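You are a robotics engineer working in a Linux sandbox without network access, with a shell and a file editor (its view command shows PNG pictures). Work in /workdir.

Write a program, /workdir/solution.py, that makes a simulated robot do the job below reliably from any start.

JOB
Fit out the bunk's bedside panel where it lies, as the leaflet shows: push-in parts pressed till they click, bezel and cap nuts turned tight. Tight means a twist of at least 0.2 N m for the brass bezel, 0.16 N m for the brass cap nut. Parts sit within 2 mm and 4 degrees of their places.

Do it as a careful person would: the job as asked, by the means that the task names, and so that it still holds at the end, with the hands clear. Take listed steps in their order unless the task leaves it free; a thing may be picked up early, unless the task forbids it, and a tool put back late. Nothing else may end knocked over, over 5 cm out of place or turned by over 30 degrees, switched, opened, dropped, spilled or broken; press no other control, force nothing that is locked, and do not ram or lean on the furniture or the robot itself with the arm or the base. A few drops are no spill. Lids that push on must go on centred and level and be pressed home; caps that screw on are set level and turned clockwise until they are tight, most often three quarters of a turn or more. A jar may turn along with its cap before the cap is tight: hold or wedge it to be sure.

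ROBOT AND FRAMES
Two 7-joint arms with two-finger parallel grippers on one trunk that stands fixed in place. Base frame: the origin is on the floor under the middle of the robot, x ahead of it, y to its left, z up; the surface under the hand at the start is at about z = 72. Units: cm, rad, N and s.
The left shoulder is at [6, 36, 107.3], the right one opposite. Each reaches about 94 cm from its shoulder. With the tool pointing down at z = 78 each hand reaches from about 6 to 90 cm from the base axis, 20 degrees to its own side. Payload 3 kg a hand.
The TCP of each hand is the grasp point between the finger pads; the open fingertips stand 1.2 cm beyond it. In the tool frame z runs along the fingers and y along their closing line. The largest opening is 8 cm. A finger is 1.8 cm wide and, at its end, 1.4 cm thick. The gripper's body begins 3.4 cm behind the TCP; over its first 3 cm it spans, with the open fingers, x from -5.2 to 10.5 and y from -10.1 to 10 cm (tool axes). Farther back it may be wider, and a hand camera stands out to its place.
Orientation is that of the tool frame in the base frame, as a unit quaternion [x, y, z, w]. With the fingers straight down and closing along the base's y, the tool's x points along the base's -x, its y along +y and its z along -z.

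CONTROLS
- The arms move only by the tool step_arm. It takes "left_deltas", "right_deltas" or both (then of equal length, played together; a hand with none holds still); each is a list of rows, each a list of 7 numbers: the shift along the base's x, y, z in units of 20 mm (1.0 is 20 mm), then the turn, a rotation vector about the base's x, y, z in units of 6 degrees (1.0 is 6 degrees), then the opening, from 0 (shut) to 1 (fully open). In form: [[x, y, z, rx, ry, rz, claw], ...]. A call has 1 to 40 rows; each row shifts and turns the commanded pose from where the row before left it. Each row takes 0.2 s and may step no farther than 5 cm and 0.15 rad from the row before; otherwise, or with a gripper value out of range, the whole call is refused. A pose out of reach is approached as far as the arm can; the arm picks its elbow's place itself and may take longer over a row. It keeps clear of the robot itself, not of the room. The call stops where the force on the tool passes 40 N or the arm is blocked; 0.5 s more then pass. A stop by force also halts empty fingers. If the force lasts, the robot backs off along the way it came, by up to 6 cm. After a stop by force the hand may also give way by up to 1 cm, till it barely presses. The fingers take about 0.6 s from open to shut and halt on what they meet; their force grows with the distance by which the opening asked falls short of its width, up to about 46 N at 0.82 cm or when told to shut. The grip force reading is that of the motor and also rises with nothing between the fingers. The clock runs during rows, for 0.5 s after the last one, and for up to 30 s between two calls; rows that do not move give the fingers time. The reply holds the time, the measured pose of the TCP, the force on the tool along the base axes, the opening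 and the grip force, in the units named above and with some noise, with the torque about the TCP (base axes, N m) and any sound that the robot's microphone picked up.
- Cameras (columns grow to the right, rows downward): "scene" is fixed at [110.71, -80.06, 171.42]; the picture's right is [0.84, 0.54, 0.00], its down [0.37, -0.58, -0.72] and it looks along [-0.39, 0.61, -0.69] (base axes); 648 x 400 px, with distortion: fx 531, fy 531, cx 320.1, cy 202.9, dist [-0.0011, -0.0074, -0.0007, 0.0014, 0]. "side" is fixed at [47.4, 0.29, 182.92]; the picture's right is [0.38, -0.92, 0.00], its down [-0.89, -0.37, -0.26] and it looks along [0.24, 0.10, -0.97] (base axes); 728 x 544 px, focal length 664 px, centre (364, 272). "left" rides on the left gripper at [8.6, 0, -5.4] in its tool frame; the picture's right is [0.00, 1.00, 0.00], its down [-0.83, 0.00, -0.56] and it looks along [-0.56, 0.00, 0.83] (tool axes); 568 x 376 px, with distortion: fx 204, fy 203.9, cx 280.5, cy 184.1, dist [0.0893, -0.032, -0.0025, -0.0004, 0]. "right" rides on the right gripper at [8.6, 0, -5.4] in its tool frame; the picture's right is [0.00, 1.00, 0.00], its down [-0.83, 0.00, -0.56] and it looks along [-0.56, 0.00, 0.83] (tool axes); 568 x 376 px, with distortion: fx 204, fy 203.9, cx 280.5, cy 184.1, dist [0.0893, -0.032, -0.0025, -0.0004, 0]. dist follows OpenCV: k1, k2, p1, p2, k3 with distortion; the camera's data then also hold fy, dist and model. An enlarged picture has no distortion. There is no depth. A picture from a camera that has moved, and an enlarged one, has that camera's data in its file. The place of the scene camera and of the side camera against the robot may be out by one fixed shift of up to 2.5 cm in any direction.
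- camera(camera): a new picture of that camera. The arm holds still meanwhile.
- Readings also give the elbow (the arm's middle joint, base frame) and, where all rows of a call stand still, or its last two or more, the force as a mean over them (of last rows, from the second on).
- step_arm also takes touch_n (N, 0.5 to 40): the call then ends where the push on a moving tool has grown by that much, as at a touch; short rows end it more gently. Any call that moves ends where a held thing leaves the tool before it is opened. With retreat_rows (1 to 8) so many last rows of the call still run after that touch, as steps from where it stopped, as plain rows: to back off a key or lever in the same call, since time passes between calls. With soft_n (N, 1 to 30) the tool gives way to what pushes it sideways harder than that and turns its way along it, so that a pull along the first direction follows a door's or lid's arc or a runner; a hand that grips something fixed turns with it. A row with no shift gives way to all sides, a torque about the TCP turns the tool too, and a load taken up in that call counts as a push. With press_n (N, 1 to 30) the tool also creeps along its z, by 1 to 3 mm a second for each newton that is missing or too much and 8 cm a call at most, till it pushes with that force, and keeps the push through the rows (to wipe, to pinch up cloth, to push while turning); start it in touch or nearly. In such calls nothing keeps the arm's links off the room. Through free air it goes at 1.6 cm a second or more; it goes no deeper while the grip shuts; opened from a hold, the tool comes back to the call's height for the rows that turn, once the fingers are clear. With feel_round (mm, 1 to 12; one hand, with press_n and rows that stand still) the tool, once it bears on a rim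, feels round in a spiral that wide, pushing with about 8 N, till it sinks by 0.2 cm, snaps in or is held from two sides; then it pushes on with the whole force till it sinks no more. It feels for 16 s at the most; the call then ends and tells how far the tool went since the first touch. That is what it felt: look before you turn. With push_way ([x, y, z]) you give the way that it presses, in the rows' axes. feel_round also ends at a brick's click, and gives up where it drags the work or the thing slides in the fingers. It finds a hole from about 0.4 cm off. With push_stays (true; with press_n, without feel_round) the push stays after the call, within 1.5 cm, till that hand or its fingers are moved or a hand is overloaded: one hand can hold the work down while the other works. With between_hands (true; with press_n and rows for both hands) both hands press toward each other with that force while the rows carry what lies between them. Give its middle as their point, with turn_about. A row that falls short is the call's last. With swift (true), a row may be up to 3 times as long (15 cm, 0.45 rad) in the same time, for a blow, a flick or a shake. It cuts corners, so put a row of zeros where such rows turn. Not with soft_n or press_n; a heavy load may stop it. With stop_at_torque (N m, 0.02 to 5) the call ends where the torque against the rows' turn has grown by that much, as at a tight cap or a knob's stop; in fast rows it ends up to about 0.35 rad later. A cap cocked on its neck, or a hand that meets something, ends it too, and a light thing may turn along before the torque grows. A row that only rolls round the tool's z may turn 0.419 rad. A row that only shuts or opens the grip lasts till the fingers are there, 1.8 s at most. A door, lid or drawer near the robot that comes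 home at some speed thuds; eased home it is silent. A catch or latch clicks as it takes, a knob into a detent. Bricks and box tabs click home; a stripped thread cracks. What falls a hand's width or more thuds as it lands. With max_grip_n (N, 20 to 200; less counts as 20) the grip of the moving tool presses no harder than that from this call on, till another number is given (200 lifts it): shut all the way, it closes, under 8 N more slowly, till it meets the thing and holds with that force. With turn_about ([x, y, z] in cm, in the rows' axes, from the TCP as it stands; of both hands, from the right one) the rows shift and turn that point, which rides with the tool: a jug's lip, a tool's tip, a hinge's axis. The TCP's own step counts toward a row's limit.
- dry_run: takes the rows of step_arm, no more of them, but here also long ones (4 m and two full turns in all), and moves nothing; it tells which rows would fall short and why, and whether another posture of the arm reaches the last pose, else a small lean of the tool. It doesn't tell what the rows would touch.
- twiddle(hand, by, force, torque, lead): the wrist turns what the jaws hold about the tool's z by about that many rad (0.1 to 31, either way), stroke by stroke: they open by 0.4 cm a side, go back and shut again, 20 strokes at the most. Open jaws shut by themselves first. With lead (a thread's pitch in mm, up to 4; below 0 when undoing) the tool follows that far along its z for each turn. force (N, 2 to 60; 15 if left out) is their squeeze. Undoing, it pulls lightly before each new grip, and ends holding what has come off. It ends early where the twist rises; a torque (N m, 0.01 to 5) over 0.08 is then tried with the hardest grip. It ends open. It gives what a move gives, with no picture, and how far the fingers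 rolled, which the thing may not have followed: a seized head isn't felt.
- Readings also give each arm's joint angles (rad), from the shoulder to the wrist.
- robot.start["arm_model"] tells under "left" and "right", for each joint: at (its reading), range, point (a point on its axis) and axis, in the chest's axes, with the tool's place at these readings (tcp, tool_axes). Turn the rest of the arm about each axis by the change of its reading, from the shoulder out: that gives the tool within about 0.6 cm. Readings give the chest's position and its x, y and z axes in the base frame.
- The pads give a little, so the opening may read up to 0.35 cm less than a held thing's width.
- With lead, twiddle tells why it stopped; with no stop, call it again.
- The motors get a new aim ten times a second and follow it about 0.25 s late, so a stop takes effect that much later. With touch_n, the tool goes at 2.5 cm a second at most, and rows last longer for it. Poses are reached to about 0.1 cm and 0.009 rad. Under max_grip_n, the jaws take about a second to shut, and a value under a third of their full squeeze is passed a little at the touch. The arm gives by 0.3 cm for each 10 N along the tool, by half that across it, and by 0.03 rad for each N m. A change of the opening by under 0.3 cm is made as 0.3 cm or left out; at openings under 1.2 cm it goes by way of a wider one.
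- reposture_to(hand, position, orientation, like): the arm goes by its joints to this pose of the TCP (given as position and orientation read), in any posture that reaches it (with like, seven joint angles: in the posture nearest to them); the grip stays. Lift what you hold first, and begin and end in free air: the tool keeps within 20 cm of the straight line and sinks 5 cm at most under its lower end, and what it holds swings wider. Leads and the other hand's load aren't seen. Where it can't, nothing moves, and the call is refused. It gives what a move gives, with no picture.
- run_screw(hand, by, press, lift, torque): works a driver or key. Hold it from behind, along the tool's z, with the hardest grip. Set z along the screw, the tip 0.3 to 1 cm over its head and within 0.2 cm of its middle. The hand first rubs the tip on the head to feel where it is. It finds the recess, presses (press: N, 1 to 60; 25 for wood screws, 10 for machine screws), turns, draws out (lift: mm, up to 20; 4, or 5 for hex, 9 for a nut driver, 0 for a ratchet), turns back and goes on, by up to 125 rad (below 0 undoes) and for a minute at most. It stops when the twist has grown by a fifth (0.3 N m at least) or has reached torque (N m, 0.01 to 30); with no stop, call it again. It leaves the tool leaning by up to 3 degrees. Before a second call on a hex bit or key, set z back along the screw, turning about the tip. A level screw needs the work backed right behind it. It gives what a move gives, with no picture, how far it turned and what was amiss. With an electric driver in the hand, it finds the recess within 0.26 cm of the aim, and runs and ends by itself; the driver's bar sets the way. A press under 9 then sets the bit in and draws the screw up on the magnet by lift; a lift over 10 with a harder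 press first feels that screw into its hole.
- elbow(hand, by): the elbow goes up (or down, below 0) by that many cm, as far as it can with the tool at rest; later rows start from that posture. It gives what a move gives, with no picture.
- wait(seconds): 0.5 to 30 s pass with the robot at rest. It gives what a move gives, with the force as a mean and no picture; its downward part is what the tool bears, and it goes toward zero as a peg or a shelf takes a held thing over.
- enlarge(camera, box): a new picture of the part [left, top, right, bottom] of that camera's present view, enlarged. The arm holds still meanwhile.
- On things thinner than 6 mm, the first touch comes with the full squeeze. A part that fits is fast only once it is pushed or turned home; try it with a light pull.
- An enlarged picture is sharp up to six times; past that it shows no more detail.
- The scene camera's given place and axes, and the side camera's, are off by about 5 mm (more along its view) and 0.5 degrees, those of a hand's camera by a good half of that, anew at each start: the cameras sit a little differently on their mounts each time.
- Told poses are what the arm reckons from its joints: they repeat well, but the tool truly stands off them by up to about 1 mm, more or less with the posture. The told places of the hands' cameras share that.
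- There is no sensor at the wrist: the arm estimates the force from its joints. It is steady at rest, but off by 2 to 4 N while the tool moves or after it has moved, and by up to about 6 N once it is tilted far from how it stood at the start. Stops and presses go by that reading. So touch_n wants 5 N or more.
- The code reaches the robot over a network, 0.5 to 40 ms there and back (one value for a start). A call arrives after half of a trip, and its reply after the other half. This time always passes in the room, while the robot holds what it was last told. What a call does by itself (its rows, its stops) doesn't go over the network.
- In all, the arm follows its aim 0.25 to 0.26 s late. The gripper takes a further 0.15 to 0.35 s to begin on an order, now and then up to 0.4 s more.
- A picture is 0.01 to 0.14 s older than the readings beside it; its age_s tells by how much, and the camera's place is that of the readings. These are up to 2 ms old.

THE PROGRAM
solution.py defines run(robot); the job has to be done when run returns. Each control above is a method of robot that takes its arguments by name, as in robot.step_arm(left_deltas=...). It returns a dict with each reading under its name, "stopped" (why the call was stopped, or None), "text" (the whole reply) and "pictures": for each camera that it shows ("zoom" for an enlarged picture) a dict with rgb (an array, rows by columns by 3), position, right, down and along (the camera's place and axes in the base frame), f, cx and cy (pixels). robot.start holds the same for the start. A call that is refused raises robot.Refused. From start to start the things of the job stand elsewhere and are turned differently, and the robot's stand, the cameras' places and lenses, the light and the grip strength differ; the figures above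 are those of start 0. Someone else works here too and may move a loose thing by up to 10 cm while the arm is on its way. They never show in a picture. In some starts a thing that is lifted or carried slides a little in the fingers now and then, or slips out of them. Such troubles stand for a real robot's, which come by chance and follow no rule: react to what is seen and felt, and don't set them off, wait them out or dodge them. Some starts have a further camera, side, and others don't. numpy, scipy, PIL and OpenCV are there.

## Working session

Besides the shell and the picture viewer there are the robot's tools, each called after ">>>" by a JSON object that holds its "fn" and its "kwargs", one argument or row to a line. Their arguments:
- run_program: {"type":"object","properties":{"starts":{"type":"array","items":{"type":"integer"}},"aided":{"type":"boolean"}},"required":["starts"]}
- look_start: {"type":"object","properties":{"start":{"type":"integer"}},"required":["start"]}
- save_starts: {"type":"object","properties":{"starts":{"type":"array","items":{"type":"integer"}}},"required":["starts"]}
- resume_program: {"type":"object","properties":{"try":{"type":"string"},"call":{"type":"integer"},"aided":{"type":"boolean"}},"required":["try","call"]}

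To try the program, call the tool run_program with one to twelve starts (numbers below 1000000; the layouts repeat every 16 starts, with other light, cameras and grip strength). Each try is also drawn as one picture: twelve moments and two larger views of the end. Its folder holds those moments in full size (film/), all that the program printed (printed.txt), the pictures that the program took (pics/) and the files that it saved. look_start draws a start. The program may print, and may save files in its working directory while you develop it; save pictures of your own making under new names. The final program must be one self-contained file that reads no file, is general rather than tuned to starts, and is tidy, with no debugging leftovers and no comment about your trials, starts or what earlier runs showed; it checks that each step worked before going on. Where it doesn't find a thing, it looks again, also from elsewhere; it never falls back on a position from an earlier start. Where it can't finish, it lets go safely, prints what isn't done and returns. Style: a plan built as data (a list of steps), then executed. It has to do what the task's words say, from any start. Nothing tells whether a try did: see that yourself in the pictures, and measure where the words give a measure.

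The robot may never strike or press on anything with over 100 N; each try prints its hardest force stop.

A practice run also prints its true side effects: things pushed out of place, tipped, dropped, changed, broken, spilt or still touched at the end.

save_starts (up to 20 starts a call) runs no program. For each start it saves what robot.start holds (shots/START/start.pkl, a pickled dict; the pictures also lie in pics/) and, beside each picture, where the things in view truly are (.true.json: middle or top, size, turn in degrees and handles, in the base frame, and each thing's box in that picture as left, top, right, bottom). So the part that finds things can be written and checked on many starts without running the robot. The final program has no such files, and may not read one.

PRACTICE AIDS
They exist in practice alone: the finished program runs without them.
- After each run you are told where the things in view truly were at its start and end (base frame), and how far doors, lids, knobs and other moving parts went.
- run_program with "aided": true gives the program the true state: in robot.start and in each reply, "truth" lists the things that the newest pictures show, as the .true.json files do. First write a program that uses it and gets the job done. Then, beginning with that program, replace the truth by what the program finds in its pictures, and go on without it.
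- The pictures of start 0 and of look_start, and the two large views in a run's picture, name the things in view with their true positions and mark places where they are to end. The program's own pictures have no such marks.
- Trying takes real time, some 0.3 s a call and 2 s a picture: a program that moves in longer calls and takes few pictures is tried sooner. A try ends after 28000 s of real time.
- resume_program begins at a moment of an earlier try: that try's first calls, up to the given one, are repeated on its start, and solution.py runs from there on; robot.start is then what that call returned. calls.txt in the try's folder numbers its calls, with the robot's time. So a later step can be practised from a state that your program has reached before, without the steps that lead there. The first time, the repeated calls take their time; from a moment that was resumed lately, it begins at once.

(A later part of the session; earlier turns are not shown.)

```bash
cd /workdir && cat src/c_vision.py src/d_world.py
```

```text
# ------------------------------------------------------------------ seeing

MOUNT = pose((8.6, 0, -5.4), np.array([Y, unit([-0.8276, 0, -0.5614]), unit([-0.5614, 0, 0.8276])]).T)
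FINGER = [(Shape(box(1.9, 1.55, -0.7, 1.25)), pose((0, 0.72, 0))),
          (Shape(box(2.2, 1.15, -1.4, 1.2)), pose((0, 1.65, -1.55), turn(X, 29))),
          (Shape(box(2.4, 2.0, -3.6, -2.2)), pose((0, 1.95, 0)))]
PALM = Shape(box(4.6, 20.4, -10.5, -3.3))

# Log of red to green, of blue to green and of green, against the table's: the mean, then the spread.
HUES = {"table": ((0.0, 0.0, -0.1), (0.04, 0.035, 0.5)), "black": ((0.15, 0.12, -0.8), (0.05, 0.05, 0.5)),
        "white": ((0.16, 0.08, 0.5), (0.05, 0.05, 0.35)), "wood": ((0.3, -0.14, 0.3), (0.05, 0.05, 0.4)),
        "brown": ((0.37, -0.03, -0.15), (0.06, 0.05, 0.35)), "brass": ((0.33, -0.65, 0.0), (0.1, 0.25, 0.6)),
        "orange": ((0.8, -0.45, -0.3), (0.2, 0.25, 0.6)), "blue": ((-0.15, 0.5, -0.4), (0.13, 0.16, 0.6))}
# How far a hue in the picture speaks for a thing of a colour; hues that are not named speak against it.
SHOWS = {"black": {"black": 1, "white": -0.3}, "white": {"white": 1, "black": 0.2},
         "metal": {"white": 1, "brass": 1, "wood": 0.5, "black": 0.2, "table": -0.1},
         "wood": {"wood": 1, "brown": 0.3, "brass": 0}, "brown": {"brown": 1, "wood": -0.2, "black": -0.3},
         "brass": {"brass": 1, "wood": 0.3, "white": 0}, "orange": {"orange": 1, "brown": 0},
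         "blue": {"blue": 1, "black": 0}, "table": {"table": 1}}
SPEAKS = {colour: np.array([hues.get(hue, -1) for hue in HUES], np.float32) for colour, hues in SHOWS.items()}


def camera_pose(picture):
    axes = np.array([picture["right"], picture["down"], picture["along"]]).T
    return pose(picture["position"], Rotation.from_matrix(axes).as_matrix())


def sample(image, uv):
    uv = uv.astype(np.float32)
    return cv2.remap(image, uv[..., 0], uv[..., 1], cv2.INTER_LINEAR, borderMode=cv2.BORDER_REPLICATE)


class View:
    """A picture of a hand's camera, with the place of the hand and of its fingers."""

    def __init__(self, picture, arm):
        self.arm, self.rgb, self.focal = arm, picture["rgb"], picture["f"]
        self.centre = np.array([picture["cx"] - 0.5, picture["cy"]])
        self.size = np.array(self.rgb.shape[1::-1])
        self.tool = shifted(camera_pose(picture) @ inv(MOUNT), arm.told_offset)
        sides = [self.tool @ pose(R=turn(Z, a)) @ pose(arm.opening / 2 * Y) for a in (0, 180)]
        self.hand = [Body("hand", shape, "hand", side @ T) for side in sides for shape, T in FINGER]
        self.hand.append(Body("hand", PALM, "hand", self.tool))

    @property
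    def camera(self):
        return self.tool @ self.arm.mount

    @property
    def eye(self):
        return self.camera[:3, 3]

    def pixel(self, P):
        """The pixels of points given in the camera's frame."""
        return P[..., :2] / np.maximum(P[..., 2:], 0.1) * self.focal + self.centre

    def project(self, P):
        return self.pixel(apply(inv(self.camera), P))

    def within(self, uv, margin=4):
        return ((uv > margin) & (uv < self.size - 1 - margin)).all(-1)

    def rays(self, uv):
        return unit(np.c_[(uv - self.centre) / self.focal, np.ones(len(uv))]) @ self.camera[:3, :3].T

    def on_level(self, uv, z):
        """Where the rays of pixels meet a height."""
        rays = self.rays(np.atleast_2d(uv))
        return self.eye + rays * (z - self.eye[2]) / np.minimum(rays[:, 2:], -1e-3)

    def scale(self, P):
        """Pixels to the centimetre at a point."""
        return self.focal / max(apply(inv(self.camera), P)[2], 3.0)

    def sees(self, P, bodies):
        """Which points lie in the picture with nothing before them."""
        seen = self.within(self.project(P))
        rays, reach = unit(P - self.eye), norm(P - self.eye)
        for body in [*bodies, *self.hand]:
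            if seen.any():
                seen[seen] = body.cast(self.eye, rays[seen]) > reach[seen] - 0.05
        return seen

    @cached_property
    def levels(self):
        """The picture at full, half, quarter and eighth size."""
        images = [self.rgb.astype(np.float32)]
        for _ in range(3):
            images.append(cv2.pyrDown(images[-1]))
        return [cv2.GaussianBlur(images[0], (0, 0), 1.0), *images[1:]]

    @cached_property
    def grain(self):
        """The steps in colour that noise and texture alone make, at each level."""
        return [0.5 + np.median(norm(image[1:] - image[:-1])) for image in self.levels]

    @cached_property
    def flows(self):
        """How clearly an edge runs at each pixel, as a vector of twice the angle of its normal."""
        flows = []
        for image, grain in zip(self.levels, self.grain):
            gy, gx = np.gradient(image, axis=(0, 1))
            flow = np.dstack([(gx * gx - gy * gy).sum(2), (2 * gx * gy).sum(2)])
            flow /= (gx * gx + gy * gy).sum(2, keepdims=True) + (4 * grain) ** 2
            flows.append(cv2.GaussianBlur(flow, (0, 0), 0.7))
        return flows

    @cached_property
    def hues(self):
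        """How likely each hue is at each pixel of the half-size picture."""
        r, g, b = np.moveaxis(np.log((self.levels[1] / self.arm.table_rgb + 0.07) / 1.07), 2, 0)
        features = np.dstack([r - g, b - g, g])
        odds = np.dstack([(1 + (((features - mean) / sigma) ** 2).sum(2) / 6) ** -4.5 / np.prod(sigma)
                          for mean, sigma in HUES.values()])
        return (odds / odds.sum(2, keepdims=True)).astype(np.float32)

    def seek(self, uv, normal, blur):
        """For points on edges: how far along its normal each finds an edge, and how clear that is."""
        level = int(np.clip(np.log2(blur / 2.5), 0, 3))
        size, steps = 2 ** level, np.arange(-2.5 * blur / 2 ** level - 1.5, 2.5 * blur / 2 ** level + 1.6, 0.5)
        line = uv[:, None] / size + steps[:, None] * normal[:, None]
        tangent = normal[:, None, ::-1] * [1, -1]
        profile = sum(sample(self.levels[level], line + k * tangent) for k in (-2, -1, 0, 1, 2)) / 5
        slope = norm(profile[:, 2:] - profile[:, :-2])
        before, here, after, steps = slope[:, :-2], slope[:, 1:-1], slope[:, 2:], steps[2:-2]
        peaks = here * (here >= before) * (here > after)
        best = np.arange(len(uv)), np.argmax(np.sqrt(peaks) * np.exp(-0.5 * (steps * size / blur) ** 2), 1)
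        bend = np.minimum(before[best] - 2 * here[best] + after[best], -1e-6)
        offset = size * (steps[best[1]] + np.clip(0.25 * (before[best] - after[best]) / bend, -0.5, 0.5))
        return offset, np.clip((peaks[best] / self.grain[level] - 1.0) / 2.5, 0, 1)


class Edges:
    """The edges of some bodies that a view should show, in the camera's frame."""

    def __init__(self, view, bodies, others):
        points, tangents = [], []
        for body in bodies:
            P, D = body.shape.outline(apply(inv(body.pose), view.eye))
            points.append(apply(body.pose, P))
            tangents.append(D @ body.pose[:3, :3].T * body.shape.spacing)
        P, D = np.vstack(points), np.vstack(tangents)
        seen = view.sees(P, [*bodies, *others])
        self.view, self.points, self.ends = view, P[seen], P[seen] + 0.01 * D[seen]

    def project(self, to_camera):
        """Pixels, normals and lengths in the picture."""
        uv = self.view.pixel(apply(to_camera, self.points))
        step = self.view.pixel(apply(to_camera, self.ends)) - uv
        return uv, unit(step[..., ::-1] * [-1, 1]), 100 * norm(step)


@dataclass
class Fit:
    """How bodies have to move to lie on the edges in some pictures, and how well they then do."""
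    move: np.ndarray
    twist: np.ndarray
    length: float       # pixels of edge that should show
    found: float        # pixels of edge that do
    doubt: np.ndarray   # what is left of the spread of the twist

    @property
    def quality(self):
        return self.found / (self.length + 20)

    @property
    def evidence(self):
        return self.found - 0.35 * self.length


def twist_spread(shift, degrees):
    return np.r_[np.broadcast_to(shift, 3), np.radians(np.broadcast_to(degrees, 3))] + 1e-6


class Fitter:
    """Moves bodies together, by a twist in a given frame, until their edges lie on those of the pictures.

    With twelve spreads instead of six, the camera's mount is fitted as well.
    """

    def __init__(self, views, bodies, others, frame, sigma):
        self.views, self.bodies, self.others, self.frame, self.sigma = views, bodies, others, frame, sigma
        self.scale = max(view.scale(frame[:3, 3]) for view in views)
        self.lever = min(max(body.shape.radius for body in bodies), 12.0)

    def move(self, twist):
        return self.frame @ motion(twist[..., :6]) @ inv(self.frame)

    def to_camera(self, view, twist, since):
        camera = view.camera @ motion(twist[6:]) if len(self.sigma) > 6 else view.camera
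        return inv(camera) @ self.move(twist) @ inv(self.move(since))

    def edges(self, twist):
        bodies = [body.at(self.move(twist) @ body.pose) for body in self.bodies]
        return [e for e in (Edges(view, bodies, self.others) for view in self.views) if len(e.points)]

    def unsure(self, sigma):
        """How many pixels edges may be off at such a spread."""
        return self.scale * np.hypot(sigma[:3].max(), 0.7 * self.lever * sigma[3:6].max())

    def settle(self, twist, blur):
        """Least squares on the nearest edges, looked for ever more narrowly."""
        blurs = np.r_[np.geomspace(np.clip(blur, 2, 30), 1.5, 7), 1.5, 1.5]
        steps = 1e-4 * np.eye(len(twist))
        for i, blur in enumerate(blurs):
            if i % 3 == 0:
                since, edges = twist, self.edges(twist)
            normal, side, length, found = np.diag(self.sigma ** -2), -twist / self.sigma ** 2, 0, 0
            for edge in edges:
                uv, n, pixels = edge.project(self.to_camera(edge.view, twist, since))
                offset, clear = edge.view.seek(uv, n, blur)
                moved = np.array([self.to_camera(edge.view, twist + step, since) for step in steps])
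                J = ((edge.view.pixel(apply(moved, edge.points)) - uv) * n).sum(2) / 1e-4
                weight = clear * np.minimum(pixels / (3 * blur), 1) / (1 + (offset / (0.7 * blur)) ** 2) ** 2
                normal = normal + J * weight @ J.T / blur ** 2
                side = side + J @ (weight * offset) / blur ** 2
                length += pixels.sum()
                found += (pixels * clear * np.exp(-0.5 * (offset / 1.3) ** 2)).sum()
            twist = twist + np.linalg.solve(normal, side)
        return Fit(self.move(twist), twist, length, found, np.sqrt(np.diag(np.linalg.inv(normal))))

    def flow(self, edges, twists, blur):
        """How well the edges run along those of the pictures for each of many twists."""
        level, total = int(np.clip(np.log2(blur / 1.5), 0, 3)), 0
        for edge in edges:
            to_camera = inv(edge.view.camera)
            _, n, pixels = edge.project(to_camera)
            some = slice(None, None, len(n) // 200 + 1)
            uv = edge.view.pixel(apply(to_camera @ self.move(twists), edge.points[some]))
            wanted = np.c_[n[:, 0] ** 2 - n[:, 1] ** 2, 2 * n[:, 0] * n[:, 1]] * pixels[:, None]
            total = total + (sample(edge.view.flows[level], uv / 2 ** level) * wanted[some]).sum((1, 2))
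        return total + np.zeros(len(twists))

    def guesses(self, count=3):
        """The most promising of many twists drawn from the spread."""
        random, edges = np.random.default_rng(0), self.edges(np.zeros(6))
        blur, sigma = self.unsure(self.sigma) / 3, self.sigma * 1.3
        twists = random.normal(size=(1500, 6)) * sigma
        scores, best = self.flow(edges, twists, blur), []
        for _ in range(count):
            twist = twists[np.argmax(scores)]
            scores[norm((twists - twist)[:, :3] / sigma[:3]) < 0.7] = -np.inf
            for shrink in (3, 6):
                near = twist + random.normal(size=(250, 6)) * sigma / shrink
                twist = near[np.argmax(self.flow(edges, near, blur * 2 / shrink))]
            best.append(twist)
        return best

    def best(self):
        blur = self.unsure(self.sigma)
        fits = [self.settle(np.zeros(len(self.sigma)), blur)]
        if len(self.sigma) == 6 and blur > 3:
            fits += [self.settle(twist, blur / 4) for twist in self.guesses()]
        return max(fits, key=lambda fit: fit.evidence - 0.01 * fit.length * ((fit.twist / self.sigma) ** 2).sum() / 2)


# --------------------------------------------------- what is known to be where

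@dataclass(eq=False)
class Part(Body):
    kind: Kind = None
    fitted: bool = False
    sightings: list = field(default_factory=list)  # the views of it since it last moved


class World:
    def __init__(self):
        self.table_z = 72.0
        self.panel = Body("panel", PANEL, "wood")
        self.leaflet = Body("leaflet", LEAFLET, "white")
        self.rack, self.block = Body("rack", RACK, "black"), Body("peg block", BLOCK, "black")
        self.jig = Body("jig", JIG, "black")
        self.parts = [Part(step.part, KINDS[step.part].shape, KINDS[step.part].colour, kind=KINDS[step.part])
                      for step in PLAN]

    @property
    def fixtures(self):
        return [b for b in (self.panel, self.jig, self.rack, self.block, self.leaflet) if b.pose is not None]

    def bodies(self, but=()):
        return [b for b in self.fixtures + self.parts if b.pose is not None and b not in but]

    def loose(self, name=None):
        return [p for p in self.parts if not p.fitted and name in (None, p.name)]

    def set_panel(self, T):
        self.panel.pose, self.jig.pose = T, raised(T, -PANEL_HEIGHT)
        self.table_z = self.jig.pose[2, 3]


class Scan:
    """A view held against the bodies that are known: what it shows that they do not explain."""

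    def __init__(self, view, world, but=()):
        self.view, self.world, self.known = view, world, world.bodies(but)
        rows, columns = view.hues.shape[:2]
        self.uv = 2 * grid(range(rows), range(columns))[:, ::-1]
        rays = view.rays(self.uv)
        depths = np.array([(world.table_z - view.eye[2]) / np.minimum(rays[:, 2], -1e-3)]
                          + [body.cast(view.eye, rays) for body in self.known + view.hand])
        self.depth = depths.min(0).reshape(rows, columns).astype(np.float32)
        self.hits = view.eye + self.depth[..., None] * rays.reshape(rows, columns, 3)
        label = depths.argmin(0).reshape(rows, columns)
        colours = ["table"] + [body.colour for body in self.known + view.hand]
        pixels = view.focal / np.median(self.depth) / 2
        self.kernel = np.ones((2 * int(0.2 * pixels + 1) + 1,) * 2, np.uint8)
        self.blind = self.grown(label > len(self.known))
        for i, body in enumerate(self.known, 1):
            if body is world.leaflet:
                self.blind |= self.grown(label == i)
            if body is world.panel:
                self.blind |= (label == i) & (self.hits[..., 2] < body.pose[2, 3] - 0.15)
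        expected = np.zeros(view.hues.shape, bool)
        for colour in set(colours) - {"hand"}:
            expected |= self.grown(np.equal(colours, colour)[label])[..., None] & (SPEAKS[colour] > 0)
        self.odd = view.hues * ~expected * ~self.blind[..., None]
        self.open_table = label == 0

    def grown(self, mask):
        return cv2.dilate(mask.astype(np.uint8), self.kernel) > 0

    def on_table(self):
        """The pixels that show the table or what stands on it."""
        x, y = self.hits[..., 0], self.hits[..., 1]
        green = (self.view.hues[..., 0] > 0.8) & (x > 35) & (x < 120) & (abs(y) < 90) & ~self.blind
        _, label, stats, _ = cv2.connectedComponentsWithStats(green.astype(np.uint8), connectivity=4)
        large = green & (stats[label, cv2.CC_STAT_AREA] > 0.1 * stats[1:, cv2.CC_STAT_AREA].max(initial=0))
        mask = (~self.open_table).astype(np.uint8)
        if large.any():
            cv2.fillConvexPoly(mask, cv2.convexHull(cv2.findNonZero(large.astype(np.uint8))), 1)
        return cv2.erode(mask, np.ones((3, 3), np.uint8)) > 0

    def blobs(self, colours):
        """Unexplained patches that things of these colours could make, the largest first."""
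        found, on_table = [], self.on_table()
        for hue in {hue for colour in colours for hue in np.flatnonzero(SPEAKS[colour] == 1)[:1]}:
            mask = (self.odd[..., hue] > 0.5) & on_table
            count, label = cv2.connectedComponents(cv2.morphologyEx(mask.astype(np.uint8), cv2.MORPH_CLOSE,
                                                                    self.kernel))
            for i in range(1, count):
                where = (label == i) & mask
                area = ((2 * self.depth[where] / self.view.focal) ** 2).sum()
                if area > 0.9:
                    found.append(Blob(hue, area, self.uv[where.ravel()], self.hits[where]))
        return sorted(found, key=lambda blob: -blob.area)

    def silhouette(self, body, count=700):
        """Points that fill a body's outline, points just around it, and the area that each stands for."""
        uv = self.view.project(apply(body.pose, body.shape.corners))
        step = np.sqrt(np.prod(np.ptp(uv, axis=0)) / count)
        us, vs = (np.arange(low - 2 * step, high + 2 * step, step) for low, high in zip(uv.min(0), uv.max(0)))
        rays = self.view.rays(grid(us, vs))
        depth = body.cast(self.view.eye, rays).reshape(len(us), len(vs)).astype(np.float32)
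        inside = np.isfinite(depth)
        beside = cv2.erode(np.minimum(depth, 1e4), np.ones((5, 5), np.uint8))
        around = (beside < 1e3) & (cv2.dilate(inside.astype(np.uint8), np.ones((3, 3), np.uint8)) == 0)
        return (self.view.eye + rays[inside.ravel()] * depth[inside, None],
                self.view.eye + rays[around.ravel()] * beside[around, None],
                (step / self.view.scale(body.middle)) ** 2)

    def support(self, colour):
        """For each pixel: how it speaks for a thing of that colour, how much of it is new, and its depth."""
        speaks = SPEAKS[colour]
        new = self.odd @ np.maximum(speaks, 0)
        return np.dstack([new + self.view.hues @ np.minimum(speaks, 0) * ~self.blind, new, self.depth])

    def cover(self, body, support, shifts=np.zeros((1, 3)), count=700):
        """For each shift of a body: the area that speaks for it, the area in sight, and the whole area."""
        inside, around, area = self.silhouette(body, count)
        P = np.vstack([inside, around])[None] + shifts[:, None]
        uv = self.view.project(P)
        speaks, new, depth = np.moveaxis(sample(support, uv / 2), 2, 0)
        seen = self.view.within(uv, 0) & (norm(P - self.view.eye) < depth + 0.3)
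        n = len(inside)
        score = (speaks * seen)[:, :n].sum(1) - 0.5 * (new * seen)[:, n:].sum(1)
        return score * area, seen[:, :n].sum(1) * area, n * area

    def shows(self, part):
        """Whether a part is at its place, or None where too little of that place is in sight."""
        if not self.view.within(self.view.project(part.middle)):
            return None
        inside = self.silhouette(part)[0]
        seen = self.view.sees(inside, [body for body in self.known if body is not part])
        if seen.mean() < 0.7:
            return None
        speaks = self.view.hues @ np.maximum(SPEAKS[part.colour], 0)
        return sample(speaks, self.view.project(inside[seen])[None] / 2).mean() > 0.2


@dataclass
class Blob:
    hue: int
    area: float
    uv: np.ndarray
    behind: np.ndarray  # the points of the known surfaces that its pixels hide

    def levels(self, world):
        """The heights of the surfaces that it may lie on."""
        tops = [world.panel.pose[2, 3]] + [b.pose[2, 3] + b.shape.high[2] for b in (world.rack, world.block)]
        shares = [(np.abs(self.behind[:, 2] - z) < 0.03).mean() for z in tops]
        return [world.table_z] * (sum(shares) < 0.9) + [z for z, share in zip(tops, shares) if share > 0.3]


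@dataclass
class Match:
    name: str
    pose: np.ndarray
    score: float
    cover: float = 0.0
    quality: float = 0.0
    in_sight: float = 0.0

    @property
    def good(self):
        return self.quality > 0.4 and self.cover > 0.25 and self.in_sight > 0.55


def settle_lying(views, body, others, shift=0.2, degrees=3.0, lift=0.04, lean=0.3):
    """Fits a body that lies on a level surface."""
    frame = pose(body.middle)
    return Fitter(views, [body], others, frame, twist_spread((shift, shift, lift), (lean, lean, degrees))).best()


def candidates(scan, blob, name):
    """The best few ways in which a kind of part covers a blob."""
    kind, view = KINDS[name], scan.view
    support, found = scan.support(kind.colour), []
    for z, (i, rest) in itertools.product(blob.levels(scan.world), enumerate(kind.rests)):
        spots = view.on_level(blob.uv, z + apply(rest, kind.shape.middle)[2])[:, :2]
        centre = spots.mean(0)
        reach = np.clip(np.ptp(spots, axis=0) / 2 - 0.3 * kind.shape.radius, 0.8, 5)
        step = max(0.27, np.sqrt(np.prod(reach) / 40))
        shifts = grid(*[spread(-r, r, step) for r in reach], [0])
        spins = kind.round and abs(rest[2, 2]) > 0.99
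        yaws = [0] if spins else np.arange(0, 360, 15 if kind.shape.radius < 4 else 6)
        ways = []
        for yaw in yaws:
            body = Body(name, kind.shape, kind.colour, placed(*centre, z, yaw) @ rest)
            scores = scan.cover(body, support, shifts, 250)[0]
            ways.append((scores.max(), yaw, shifted(body.pose, shifts[scores.argmax()])))
        for _ in range(4):
            if ways:
                score, yaw, T = max(ways, key=lambda way: way[0])
                found.append(Match(name, T, score))
                ways = [way for way in ways if abs(wrapped(way[1] - yaw)) > 60]
    return found


def judged(scan, match):
    """A candidate after its edges were fitted, with a score of edges and colour together."""
    kind, view = KINDS[match.name], scan.view
    body = Body(match.name, kind.shape, kind.colour, match.pose)
    fit = settle_lying([view], body, scan.known, 0.25, 5.0)
    body.pose = fit.move @ body.pose
    (area,), (seen,), whole = scan.cover(body, scan.support(kind.colour))
    usual = angle_between(body.pose[2, :3], kind.rests[0][2, :3]) < 20
    score = fit.evidence / view.scale(body.middle) + 1.5 * area + 1.0 * usual
    return Match(match.name, body.pose, score, area / (seen + 0.1), fit.quality, seen / (whole + 0.1))


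def identify(scan, blob, names):
    """The kind of part and the pose that explain a blob best."""
    found = [match for name in names if SPEAKS[KINDS[name].colour][blob.hue] == 1
             for match in candidates(scan, blob, name)]
    tried = []
    for match in sorted(found, key=lambda match: -match.score):
        first = all(other.name != match.name for other in tried)
        if match.score > 0.4 and len(tried) < 14 and (first or match.score > 0.7 * tried[0].score):
            tried.append(match)
    return max((judged(scan, match) for match in tried), key=lambda match: match.score, default=None)


def find_large(scans, body, frame, shifts, yaws):
    """The pose at which a large body best covers its colour, among shifts and turns in a frame."""
    best, supports = (-np.inf, None), [scan.support(body.colour) for scan in scans]
    shifts = np.c_[shifts, 0 * shifts[:, 0]] @ frame[:3, :3].T
    for yaw in yaws:
        T = frame @ placed(yaw=yaw) @ body.pose
        scores = sum(scan.cover(body.at(T), support, shifts, 500)[0] for scan, support in zip(scans, supports))
        best = max(best, (scores.max(), shifted(T, shifts[scores.argmax()])), key=lambda pair: pair[0])
    return best
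```

```bash
cd /workdir && cat dev/lib.py dev/t_cal.py dev/t_find.py dev/xlib.py dev/e4.py dev/kin.py
```

```text
"""development helpers: load the modules into one namespace, load saved pictures"""
import glob, pickle, json, sys, time
from types import SimpleNamespace
from PIL import Image
for _f in sorted(glob.glob('/workdir/src/*.py')):
    exec(compile(open(_f).read(), _f, 'exec'), globals())
np.set_printoptions(precision=3, suppress=True, linewidth=170)
YC=[6.5,16.5,6.5,-8.5,6.5,-8.5,-13.5,6.5,1.5,-8.5,-3.5,-3.5,-3.5,-3.5,-3.5,1.5]
def start_of(s): return pickle.load(open(f'/workdir/shots/{s}/start.pkl','rb'))
def fake_arms(s):
    D=start_of(s); out={}
    for h in ('left','right'):
        out[h]=SimpleNamespace(name=h,mount=MOUNT.copy(),opening=8,told_offset=D[h+'_position']-(camera_pose(D['pictures'][h])@inv(MOUNT))[:3,3],white=np.ones(3))
    return out
def old_view(f,arms):
    d=pickle.load(open(f+'.pkl','rb')); d['rgb']=np.array(Image.open(f+'.png').convert('RGB')); a=arms[d['cam']]; a.opening=d[d['cam']+'_w']
    v=View(d,a); v.name=f.split('/')[-1]; return v
def truth_of(s):
    out=[]
    for c in ('scene','side','left','right'):
        try: T=json.load(open(f'/workdir/shots/{s}/pics/000_{c}.true.json'))['things']
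        except FileNotFoundError: continue
        for t in T:
            if not any(u['name']==t['name'] and u['centre']==t['centre'] for u in out): out.append(t)
    return out
def true_pose(t):
    k=KINDS[t['name']]; R=turn(Z,t['yaw'])@(turn(Y,-90) if t['tilt']>45 else np.eye(3))
    z=t['foot_top_z'][0]-(k.shape.hull@R.T)[:,2].min()
    return pose([*(np.array(t['centre'])-R@k.shape.middle)[:2],z],R)
def overlay(view,bodies,others=(),scale=1,text=''):
    im=cv2.resize((255*(view.rgb/255.)**0.75).astype(np.uint8),None,fx=scale,fy=scale)
    for b in bodies:
        e=Edges(view,[b],[o for o in [*others,*bodies] if o is not b])
        if not len(e.points): continue
        uv,n,_=e.project(inv(view.camera)); off,cl=view.seek(uv,n,1.5)
        for u,o,c in zip(uv,off,cl): cv2.circle(im,tuple(np.round((u+.5)*scale-.5).astype(int)),1 if view.scale(b.middle)*scale>20 else 0,(0,255,0) if c>.3 and abs(o)<1.3 else (255,0,0),-1)
    cv2.putText(im,text or getattr(view,'name',''),(3,12),0,0.42,(255,255,0)); return im
def sheet(ims,out,cols=3):
    h,w=ims[0].shape[:2]; ims=[cv2.resize(i,(w,h)) for i in ims]; cols=min(cols,len(ims))
    while len(ims)%cols: ims.append(ims[0]*0)
    Image.fromarray(np.vstack([np.hstack(ims[i:i+cols]) for i in range(0,len(ims),cols)])).save(out)
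from lib import *
def cal(s,quiet=False,R=None):
    arms=fake_arms(s); R=R or f'/workdir/runs/006_start{s}/'; out=[]
    for h in ('right','left'):
        vs=[old_view(f[:-4],arms) for f in sorted(glob.glob(R+f'*_{h}_?.pkl'))]
        b=Body('panel',PANEL,'wood',placed(72.3,YC[s]+.3,75,0.5)); t=time.time()
        for _ in range(2):
            f=Fitter(vs,[b],[],b.pose,np.r_[twist_spread(.5,(.05,.05,1)),twist_spread(.25,.3)]).best()
            b.pose=f.move@b.pose; arms[h].mount=arms[h].mount@motion(f.twist[6:])
        d=inv(MOUNT)@arms[h].mount
        if not quiet: print(s,h,b.pose[:3,3]-[72,YC[s],75.2],np.degrees(rotvec(b.pose[:3,:3])),'mount',arms[h].mount[:3,3]-MOUNT[:3,3],np.degrees(rotvec(d[:3,:3])),round(f.quality,2),f.doubt[:3],round(time.time()-t,1))
        out+=[(v,b) for v in vs]
    return arms,out
if __name__=='__main__':
    for s in (1,3,6,11): a,o=cal(s)
    cal(0,R='/workdir/runs/004_start0/')
    sheet([overlay(v,[b]) for v,b in o[:6]],'/tmp/a.png')
from t_cal import *
def table_rgb(view):
    uv=view.project(grid(spread(55,90,1),spread(-55,55,1),[72])); uv=uv[view.sees(grid(spread(55,90,1),spread(-55,55,1),[72]),[])]
    return np.median(sample(view.levels[0],uv[None])[0],0)
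def setup(s):
    arms,o=cal(s,True,'/workdir/runs/004_start0/' if s==0 else None); vs={v.name:v for v,b in o}
    for h in arms: arms[h].table_rgb=table_rgb(vs.get(f'sur_{h}_1') or vs[f'panel_{h}_3'])
    return arms,vs
def furnish(w,yc):
    w.set_panel(placed(72,yc,75.15)); w.rack.pose=placed(78.25,yc+32,72); w.block.pose=placed(80,yc-29.5,72)
if __name__=='__main__':
  ims=[]
  for s in (1,3,6,11):
    arms,vs=setup(s); print(s,[a.table_rgb for a in arms.values()]); w=World(); t=time.time()
    two=[vs['sur_left_1'],vs['sur_right_1']]
    sc,T=find_large([Scan(v,w) for v in two],w.panel.at(placed(z=PANEL_HEIGHT)),placed(72,0,72),grid(spread(-8,8,1),spread(-28,28,1)),spread(-30,30,5))
    print('panel',sc,T[:3,3]-[72,YC[s],75.15],heading(T[:3,0]),time.time()-t)
    furnish(w,YC[s]); t=time.time()
    sc,T=find_large([Scan(v,w) for v in two],w.leaflet.at(pose(R=turn(Y,LEAFLET_LEAN))),placed(95,YC[s],72),grid(spread(-6,8,1),spread(-12,12,1)),spread(-21,21,3))
    print('leaflet',sc,T[:3,3],heading(T[:3,1])-90,time.time()-t); w.leaflet.pose=T
    f=settle_lying(two,w.leaflet,w.bodies([w.leaflet]),.6,1.5,.1,.5); w.leaflet.pose=T=f.move@T; print('   ',T[:3,3],heading(T[:3,1])-90,f.quality)
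    for p,tr in zip(w.parts,PLAN):
        if 'ledge' in p.name: p.pose=true_pose([t for t in truth_of(s) if t['name']==p.name][0])
    for n in ('sur_right_1','sur_right_2','sur_left_1','sur_left_2'):
        v=vs[n]; t=time.time(); sc=Scan(v,w); bl=sc.blobs({k.colour for k in KINDS.values()}-{'wood'})
        im=overlay(v,[w.leaflet])
        for b in bl:
            for u in b.uv: im[int(u[1]),int(u[0])]=(255,0,255)
            cv2.putText(im,list(HUES)[b.hue][:3]+f'{b.area:.0f}',tuple(b.uv.max(0).astype(int)),0,.35,(0,255,255))
        ims.append(im)
  sheet(ims,'/tmp/a.png',4)
import pickle, time, numpy as np, cv2
from PIL import Image
from scipy.spatial.transform import Rotation as Rot
R0 = np.diag([-1., 1., -1.])
def Rz(a): return Rot.from_euler('z', a, degrees=True).as_matrix()
def Ry(a): return Rot.from_euler('y', a, degrees=True).as_matrix()
def Rx(a): return Rot.from_euler('x', a, degrees=True).as_matrix()
def down(yaw=0, tilt=0): return Rz(yaw) @ Ry(-tilt) @ R0   # tilt>0: camera side low
CAMP = np.array([8.6, 0, -5.4])
class X:
    def __init__(s, robot):
        s.r = robot; s.last = robot.start; s.open = {h: s.last[h+'_gripper_width']/8 for h in ('left','right')}; s.shots = {}; s.n=0
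    def pose(s, h):
        return np.array(s.last[h+'_position'], float), Rot.from_quat(s.last[h+'_orientation']).as_matrix()
    def call(s, name, **k):
        r = getattr(s.r, name)(**k); s.n+=1
        if 'left_position' in r or 'right_position' in r: s.last = {**s.last, **r}
        return r
    def rows(s, h, p, R, op, step, turn=0.14):
        p0, R0_ = s.pose(h)
        d = np.zeros(3) if p is None else np.array(p, float) - p0
        w = np.zeros(3) if R is None else Rot.from_matrix(R @ R0_.T).as_rotvec()
        n = int(max(1, np.ceil(np.linalg.norm(d)/step), np.ceil(np.linalg.norm(w)/turn)))
        return [[*(d/n/2), *(np.degrees(w)/n/6), op]]*n
    def move(s, h, p=None, R=None, op=None, step=3.0, hold=0, verbose=False, **k):
        if op is not None: s.open[h] = op/8
        rows = s.rows(h, p, R, s.open[h], step) + [[0]*6+[s.open[h]]]*hold
        rows = [[float(v) for v in r] for r in rows]
        for i in range(0, len(rows), 40):
            r = s.call('step_arm', **{h+'_deltas': rows[i:i+40]}, **k)
            if r['stopped']: print('STOP', r['stopped']); break
        if verbose: print(r['text'])
        q, Q = s.pose(h)
        if p is not None and (verbose or np.linalg.norm(q-p) > 0.3): print('  pos err', h, np.round(q-p, 2))
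        return r
    def grip(s, h, op, hold=3, **k):
        return s.move(h, op=op, hold=hold, **k)
    def proj(s, c, P):
        d = np.array(P, float) - c['position']
        x, y, z = d @ c['right'], d @ c['down'], d @ c['along']
        x, y = x/z, y/z
        if 'dist' in c:
            k1,k2,p1,p2,k3 = c['dist']; r2 = x*x+y*y; g = 1+k1*r2+k2*r2*r2
            x, y = x*g+2*p1*x*y+p2*(r2+2*x*x), y*g+p1*(r2+2*y*y)+2*p2*x*y
        return np.array([c['f']*x+c['cx'], c.get('fy', c['f'])*y+c['cy']]), z
    def cam(s, name):
        c = dict(s.r.start['pictures'][name])
        if name in ('left','right'):
            p, R = s.pose(name)
            c.update(position=p+R@CAMP, right=R@[0,1,0], down=R@np.array([-.8276,0,-.5614]), along=R@np.array([-.5614,0,.8276]))
        return c
    def keep(s, name, pic, cam):
        d = dict(pic); d['cam']=cam
        for h in ('left','right'):
            d[h+'_pose'] = s.pose(h); d[h+'_w'] = s.last[h+'_gripper_width']; d[h+'_q']=s.last[h+'_joint angles']
        Image.fromarray(pic['rgb']).save(name+'.png')
        d.pop('rgb')
        pickle.dump(d, open(name+'.pkl','wb'))
    def photo(s, cam, name):
        r = s.call('camera', camera=cam); s.keep(name, r['pictures'][cam], cam); return r
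    def zoom(s, cam, P, rad, name):
        c = s.cam(cam); (u, v), z = s.proj(c, P)
        H, W = c['rgb'].shape[:2]
        hh = max(H/12, c['f']*rad/z); hw = hh*W/H
        hh=min(hh,H/2); hw=min(hw,W/2)
        u=np.clip(u,hw,W-hw); v=np.clip(v,hh,H-hh)
        box = [int(round(t)) for t in (u-hw, v-hh, u+hw, v+hh)]
        r = s.call('enlarge', camera=cam, box=box); s.keep(name, r['pictures']['zoom'], cam); return r
    def look(s, h, P, yaw=0, back=6, up=9, tilt=0):
        R = down(yaw, tilt)
        camp = np.array(P, float) + Rz(yaw) @ [-back, 0, 0] + [0, 0, up+5.4]
        return s.move(h, camp - R @ CAMP, R)
def run(robot):
    t0=time.time()
    x = X(robot)
    YC=[6.5,16.5,6.5,-8.5,6.5,-8.5,-13.5,6.5,1.5,-8.5,-3.5,-3.5,-3.5,-3.5,-3.5,1.5]
    yc=[t for p in robot.start['truth'] for t in [p] if t['name']=='ledge board'][0]['centre'][1]-32
    def full(h,name):
        r=x.call('enlarge', camera=h, box=[0,0,568,376]); x.keep(name, r['pictures']['zoom'],h)
    x.move('left',[45,52,100],down(0))
    for h,sg in (('right',-1),('left',1)):
        sh=np.array([6,36*sg])
        az=np.degrees(np.arctan2(yc-sh[1],66))
        for k,(yaw,tilt,z) in enumerate(((az+sg*70,15,92),(az,-15,96),(az-sg*60,10,90),(az-sg*125,-10,94))):
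            p=np.array([70,yc])-sh; p=sh+p*min(1,72/np.linalg.norm(p))
            x.move(h,[*p,z],down(yaw,tilt),hold=2,step=4); full(h,f'cal_{h}_{k}')
        for k,y in enumerate((-5,20,45)):
            x.move(h,[70,sg*y,100],down(-sg*90 if k<0 else 0,-15),hold=2,step=4); full(h,f'sur_{h}_{k}')
        x.move(h,[45,52*sg,100],down(0))
    print('real',time.time()-t0, time.strftime('%X'), x.last['clock'])
import pickle, numpy as np
from scipy.spatial.transform import Rotation as Rot
class Arm:
    def __init__(s, m, chest=(0,0,107.3)):
        s.at=np.array(m['at']); s.lo,s.hi=np.array(m['range']).T
        s.pt=np.array(m['point'])+chest; s.ax=np.array(m['axis']); s.ax/=np.linalg.norm(s.ax,axis=1)[:,None]
        s.tcp=np.array(m['tcp'])+chest; s.R=np.array(m['tool_axes']).T
    def fk(s,q):
        R=np.eye(3); t=np.zeros(3); A=[];P=[]
        Rs=Rot.from_rotvec(s.ax*(q-s.at)[:,None]).as_matrix()
        for i in range(7):
            A.append(R@s.ax[i]); P.append(R@s.pt[i]+t)
            t=t+R@(s.pt[i]-Rs[i]@s.pt[i]); R=R@Rs[i]
        p=R@s.tcp+t; A=np.array(A);P=np.array(P)
        return p,R@s.R,np.vstack([np.cross(A,p-P).T,A.T*20]),P
    def ik(s,p,R,q,it=100):
        q=np.array(q,float)
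        for _ in range(it):
            c,C,J,_P=s.fk(q)
            e=np.r_[p-c,20*Rot.from_matrix(R@C.T).as_rotvec()]
            n=np.linalg.norm(e)
            if n<0.01: break
            if n>6: e*=6/n
            q=np.clip(q+J.T@np.linalg.solve(J@J.T+1.0*np.eye(6),e),s.lo,s.hi)
        return q,n
if __name__=='__main__':
    import sys; sys.path.insert(0,'dev')
    from xlib import *
    d=pickle.load(open('shots/0/start.pkl','rb'))
    A=Arm(d['arm_model']['right'])
    for z in (73,78,82,88,95,102):
        out=[]
        for tilt in (0,5,10,15,20,30,45):
            q=A.at.copy()
            for x in np.arange(70,105,0.25):
                q,n=A.ik(np.array([x,-36,z]),down(0,tilt),q)
                if n>0.05: break
            out.append(x-6.25)
        print(z,out)
    # panel features from the enlarged side picture
    c=dict(position=np.array([47.4,0.29,182.92]),right=np.array([0.3823,-0.924,0]),down=np.array([-0.8934,-0.3696,-0.2553]),along=np.array([0.2359,0.0976,-0.9669]),f=1571.8,cx=326.2,cy=241.3)
    for n,(u,v) in dict(c1=(205,45),c2=(675,228),c3=(78,322),hole=(267,156),s1=(473,205),s2=(598,254),s3=(581,297),s4=(456,249),bl=(142,282),br=(409,390),p1=(480,411),p2=(549,439)).items():
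        r=c['along']+c['right']*(u-c['cx'])/c['f']+c['down']*(v-c['cy'])/c['f']
        print(n,np.round(c['position']+r*(75.5-c['position'][2])/r[2],2))
```

View /tmp/a.png

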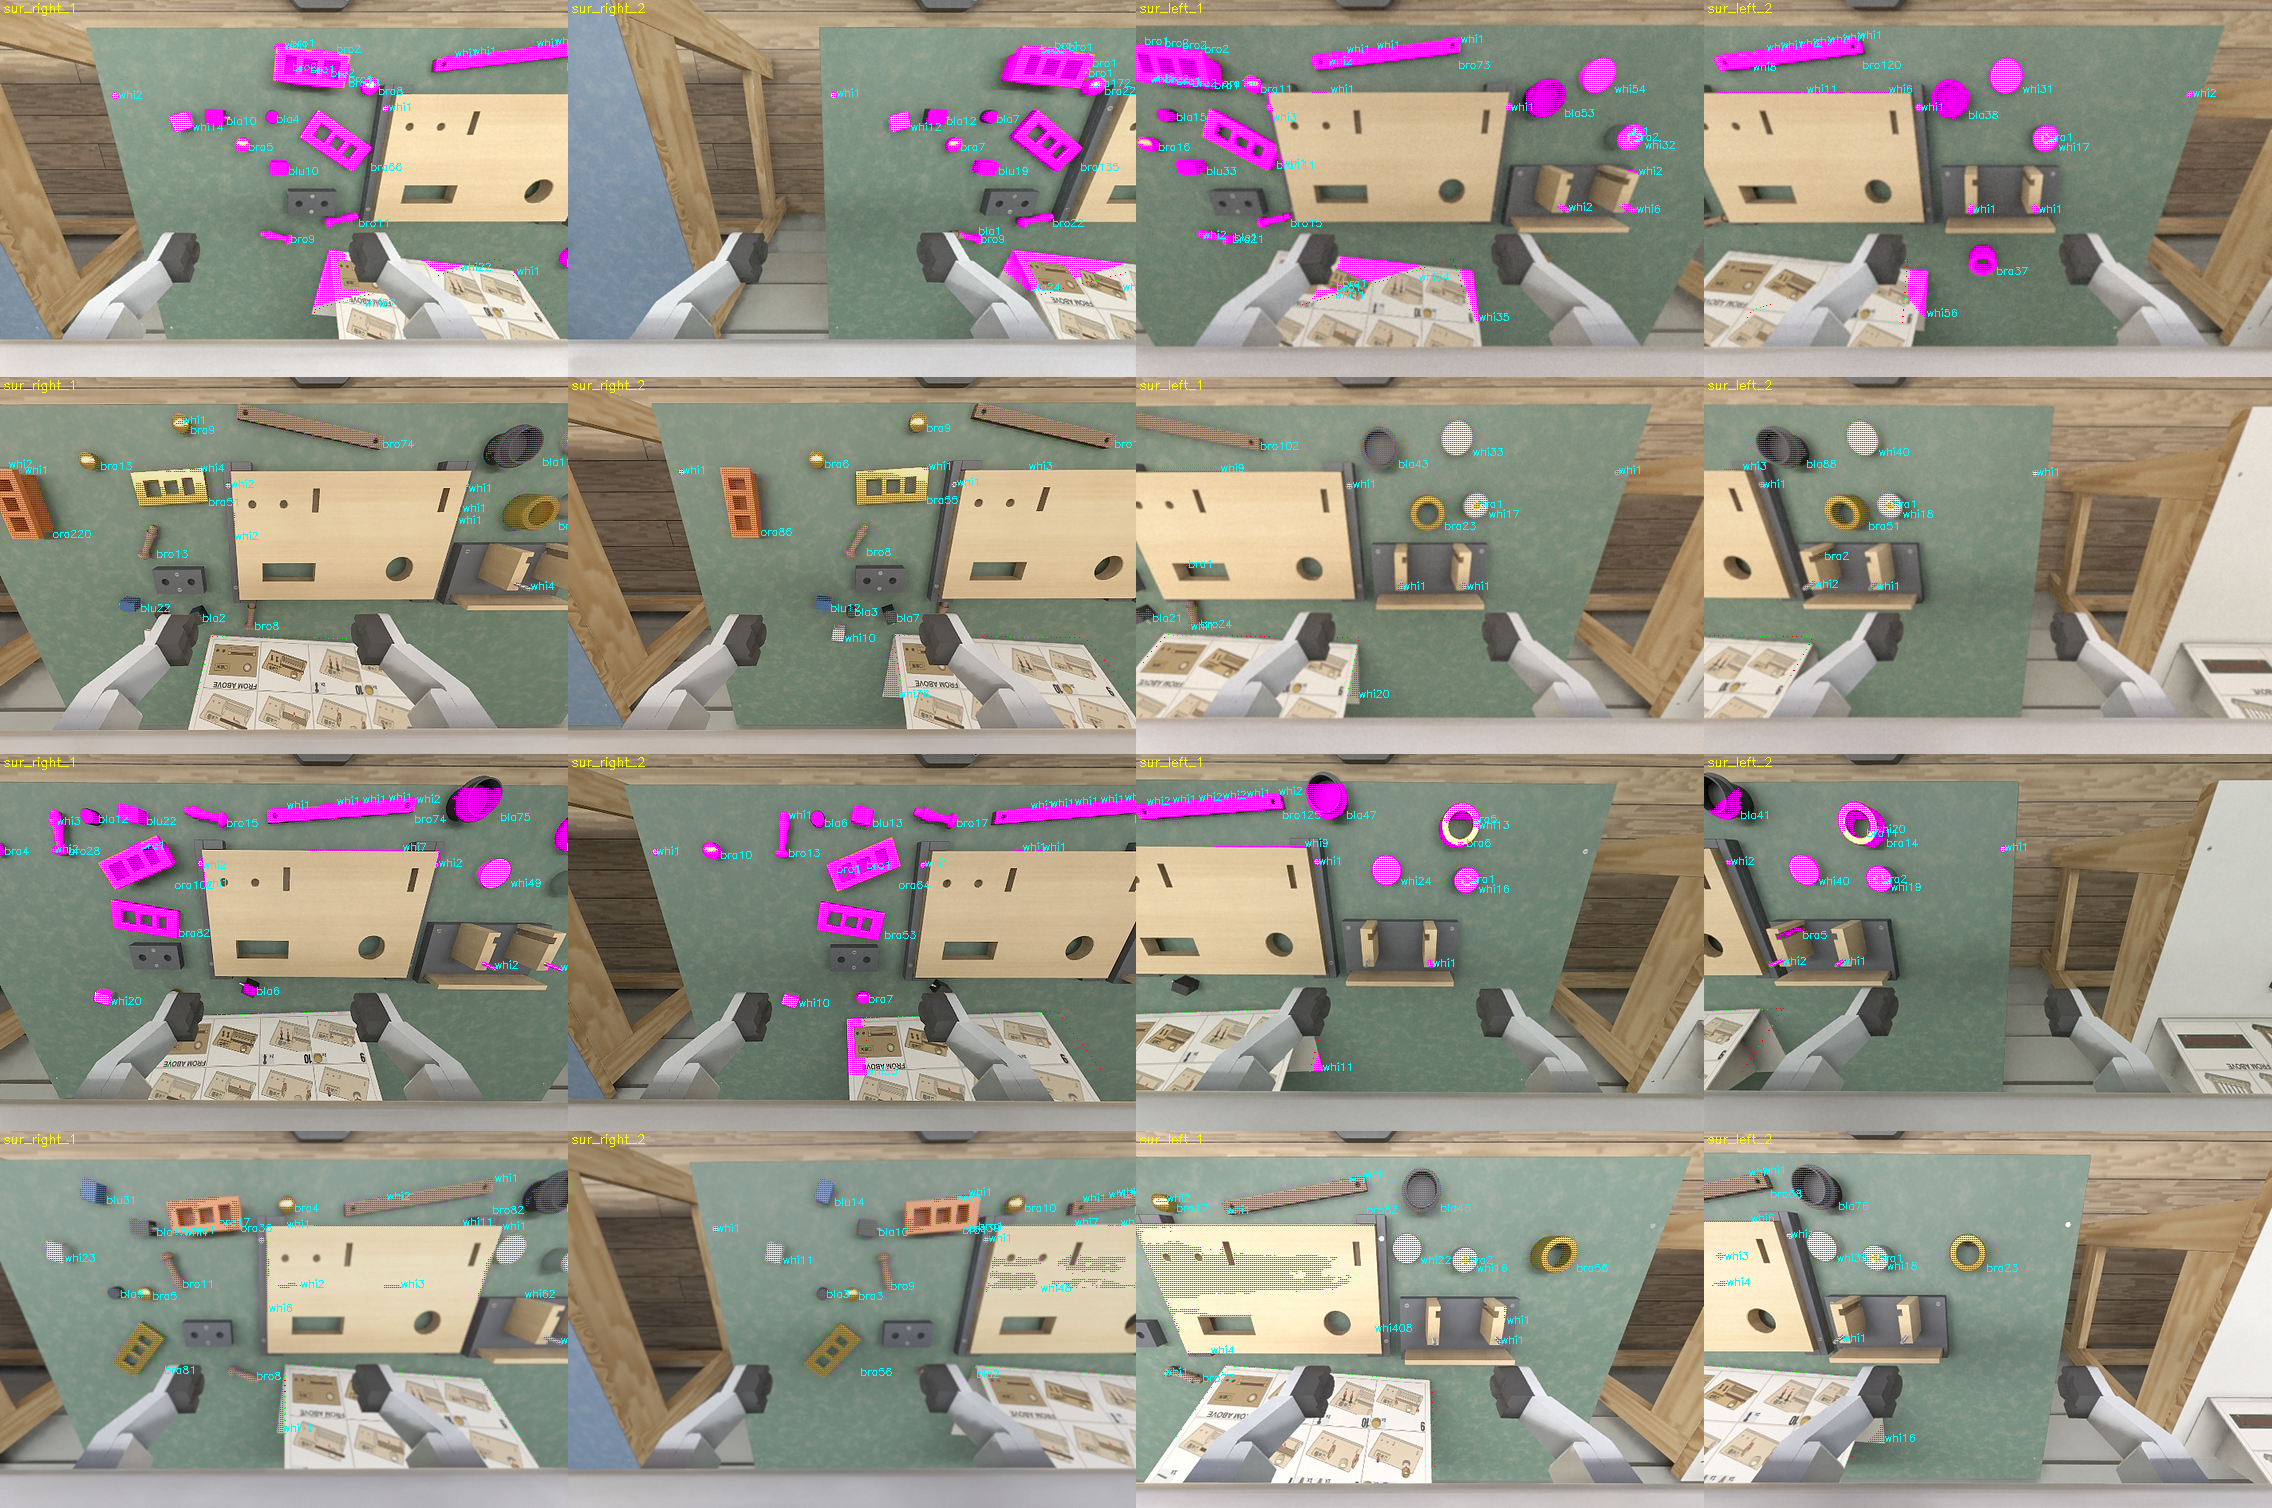

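View /workdir/start0/pics/000_scene.png

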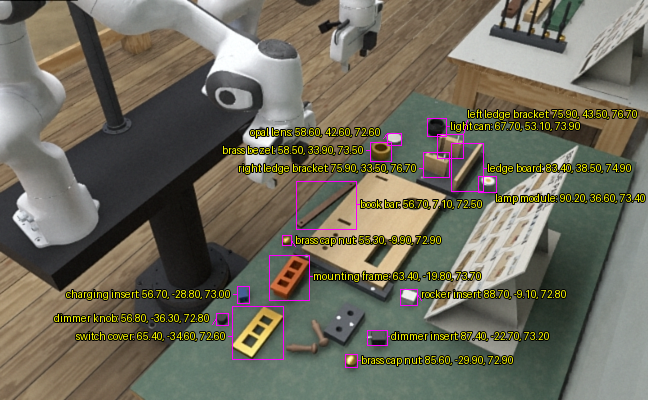

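```bash
cd /workdir && python - <<'E'
from PIL import Image
import numpy as np
ims=[Image.open(f'shots/{s}/pics/000_scene.png').convert('RGB').resize((972,600)) for s in (1,6)]+[Image.open(f).convert('RGB').resize((972,600)) for f in ('runs/006_start1/sur_right_0.png','runs/006_start1/cal_left_1.png')]
a=[np.array(i) for i in ims]
Image.fromarray(np.vstack([np.hstack(a[:2]),np.hstack(a[2:])])).save('/tmp/a.png')
E
```

```text
(no output)
```

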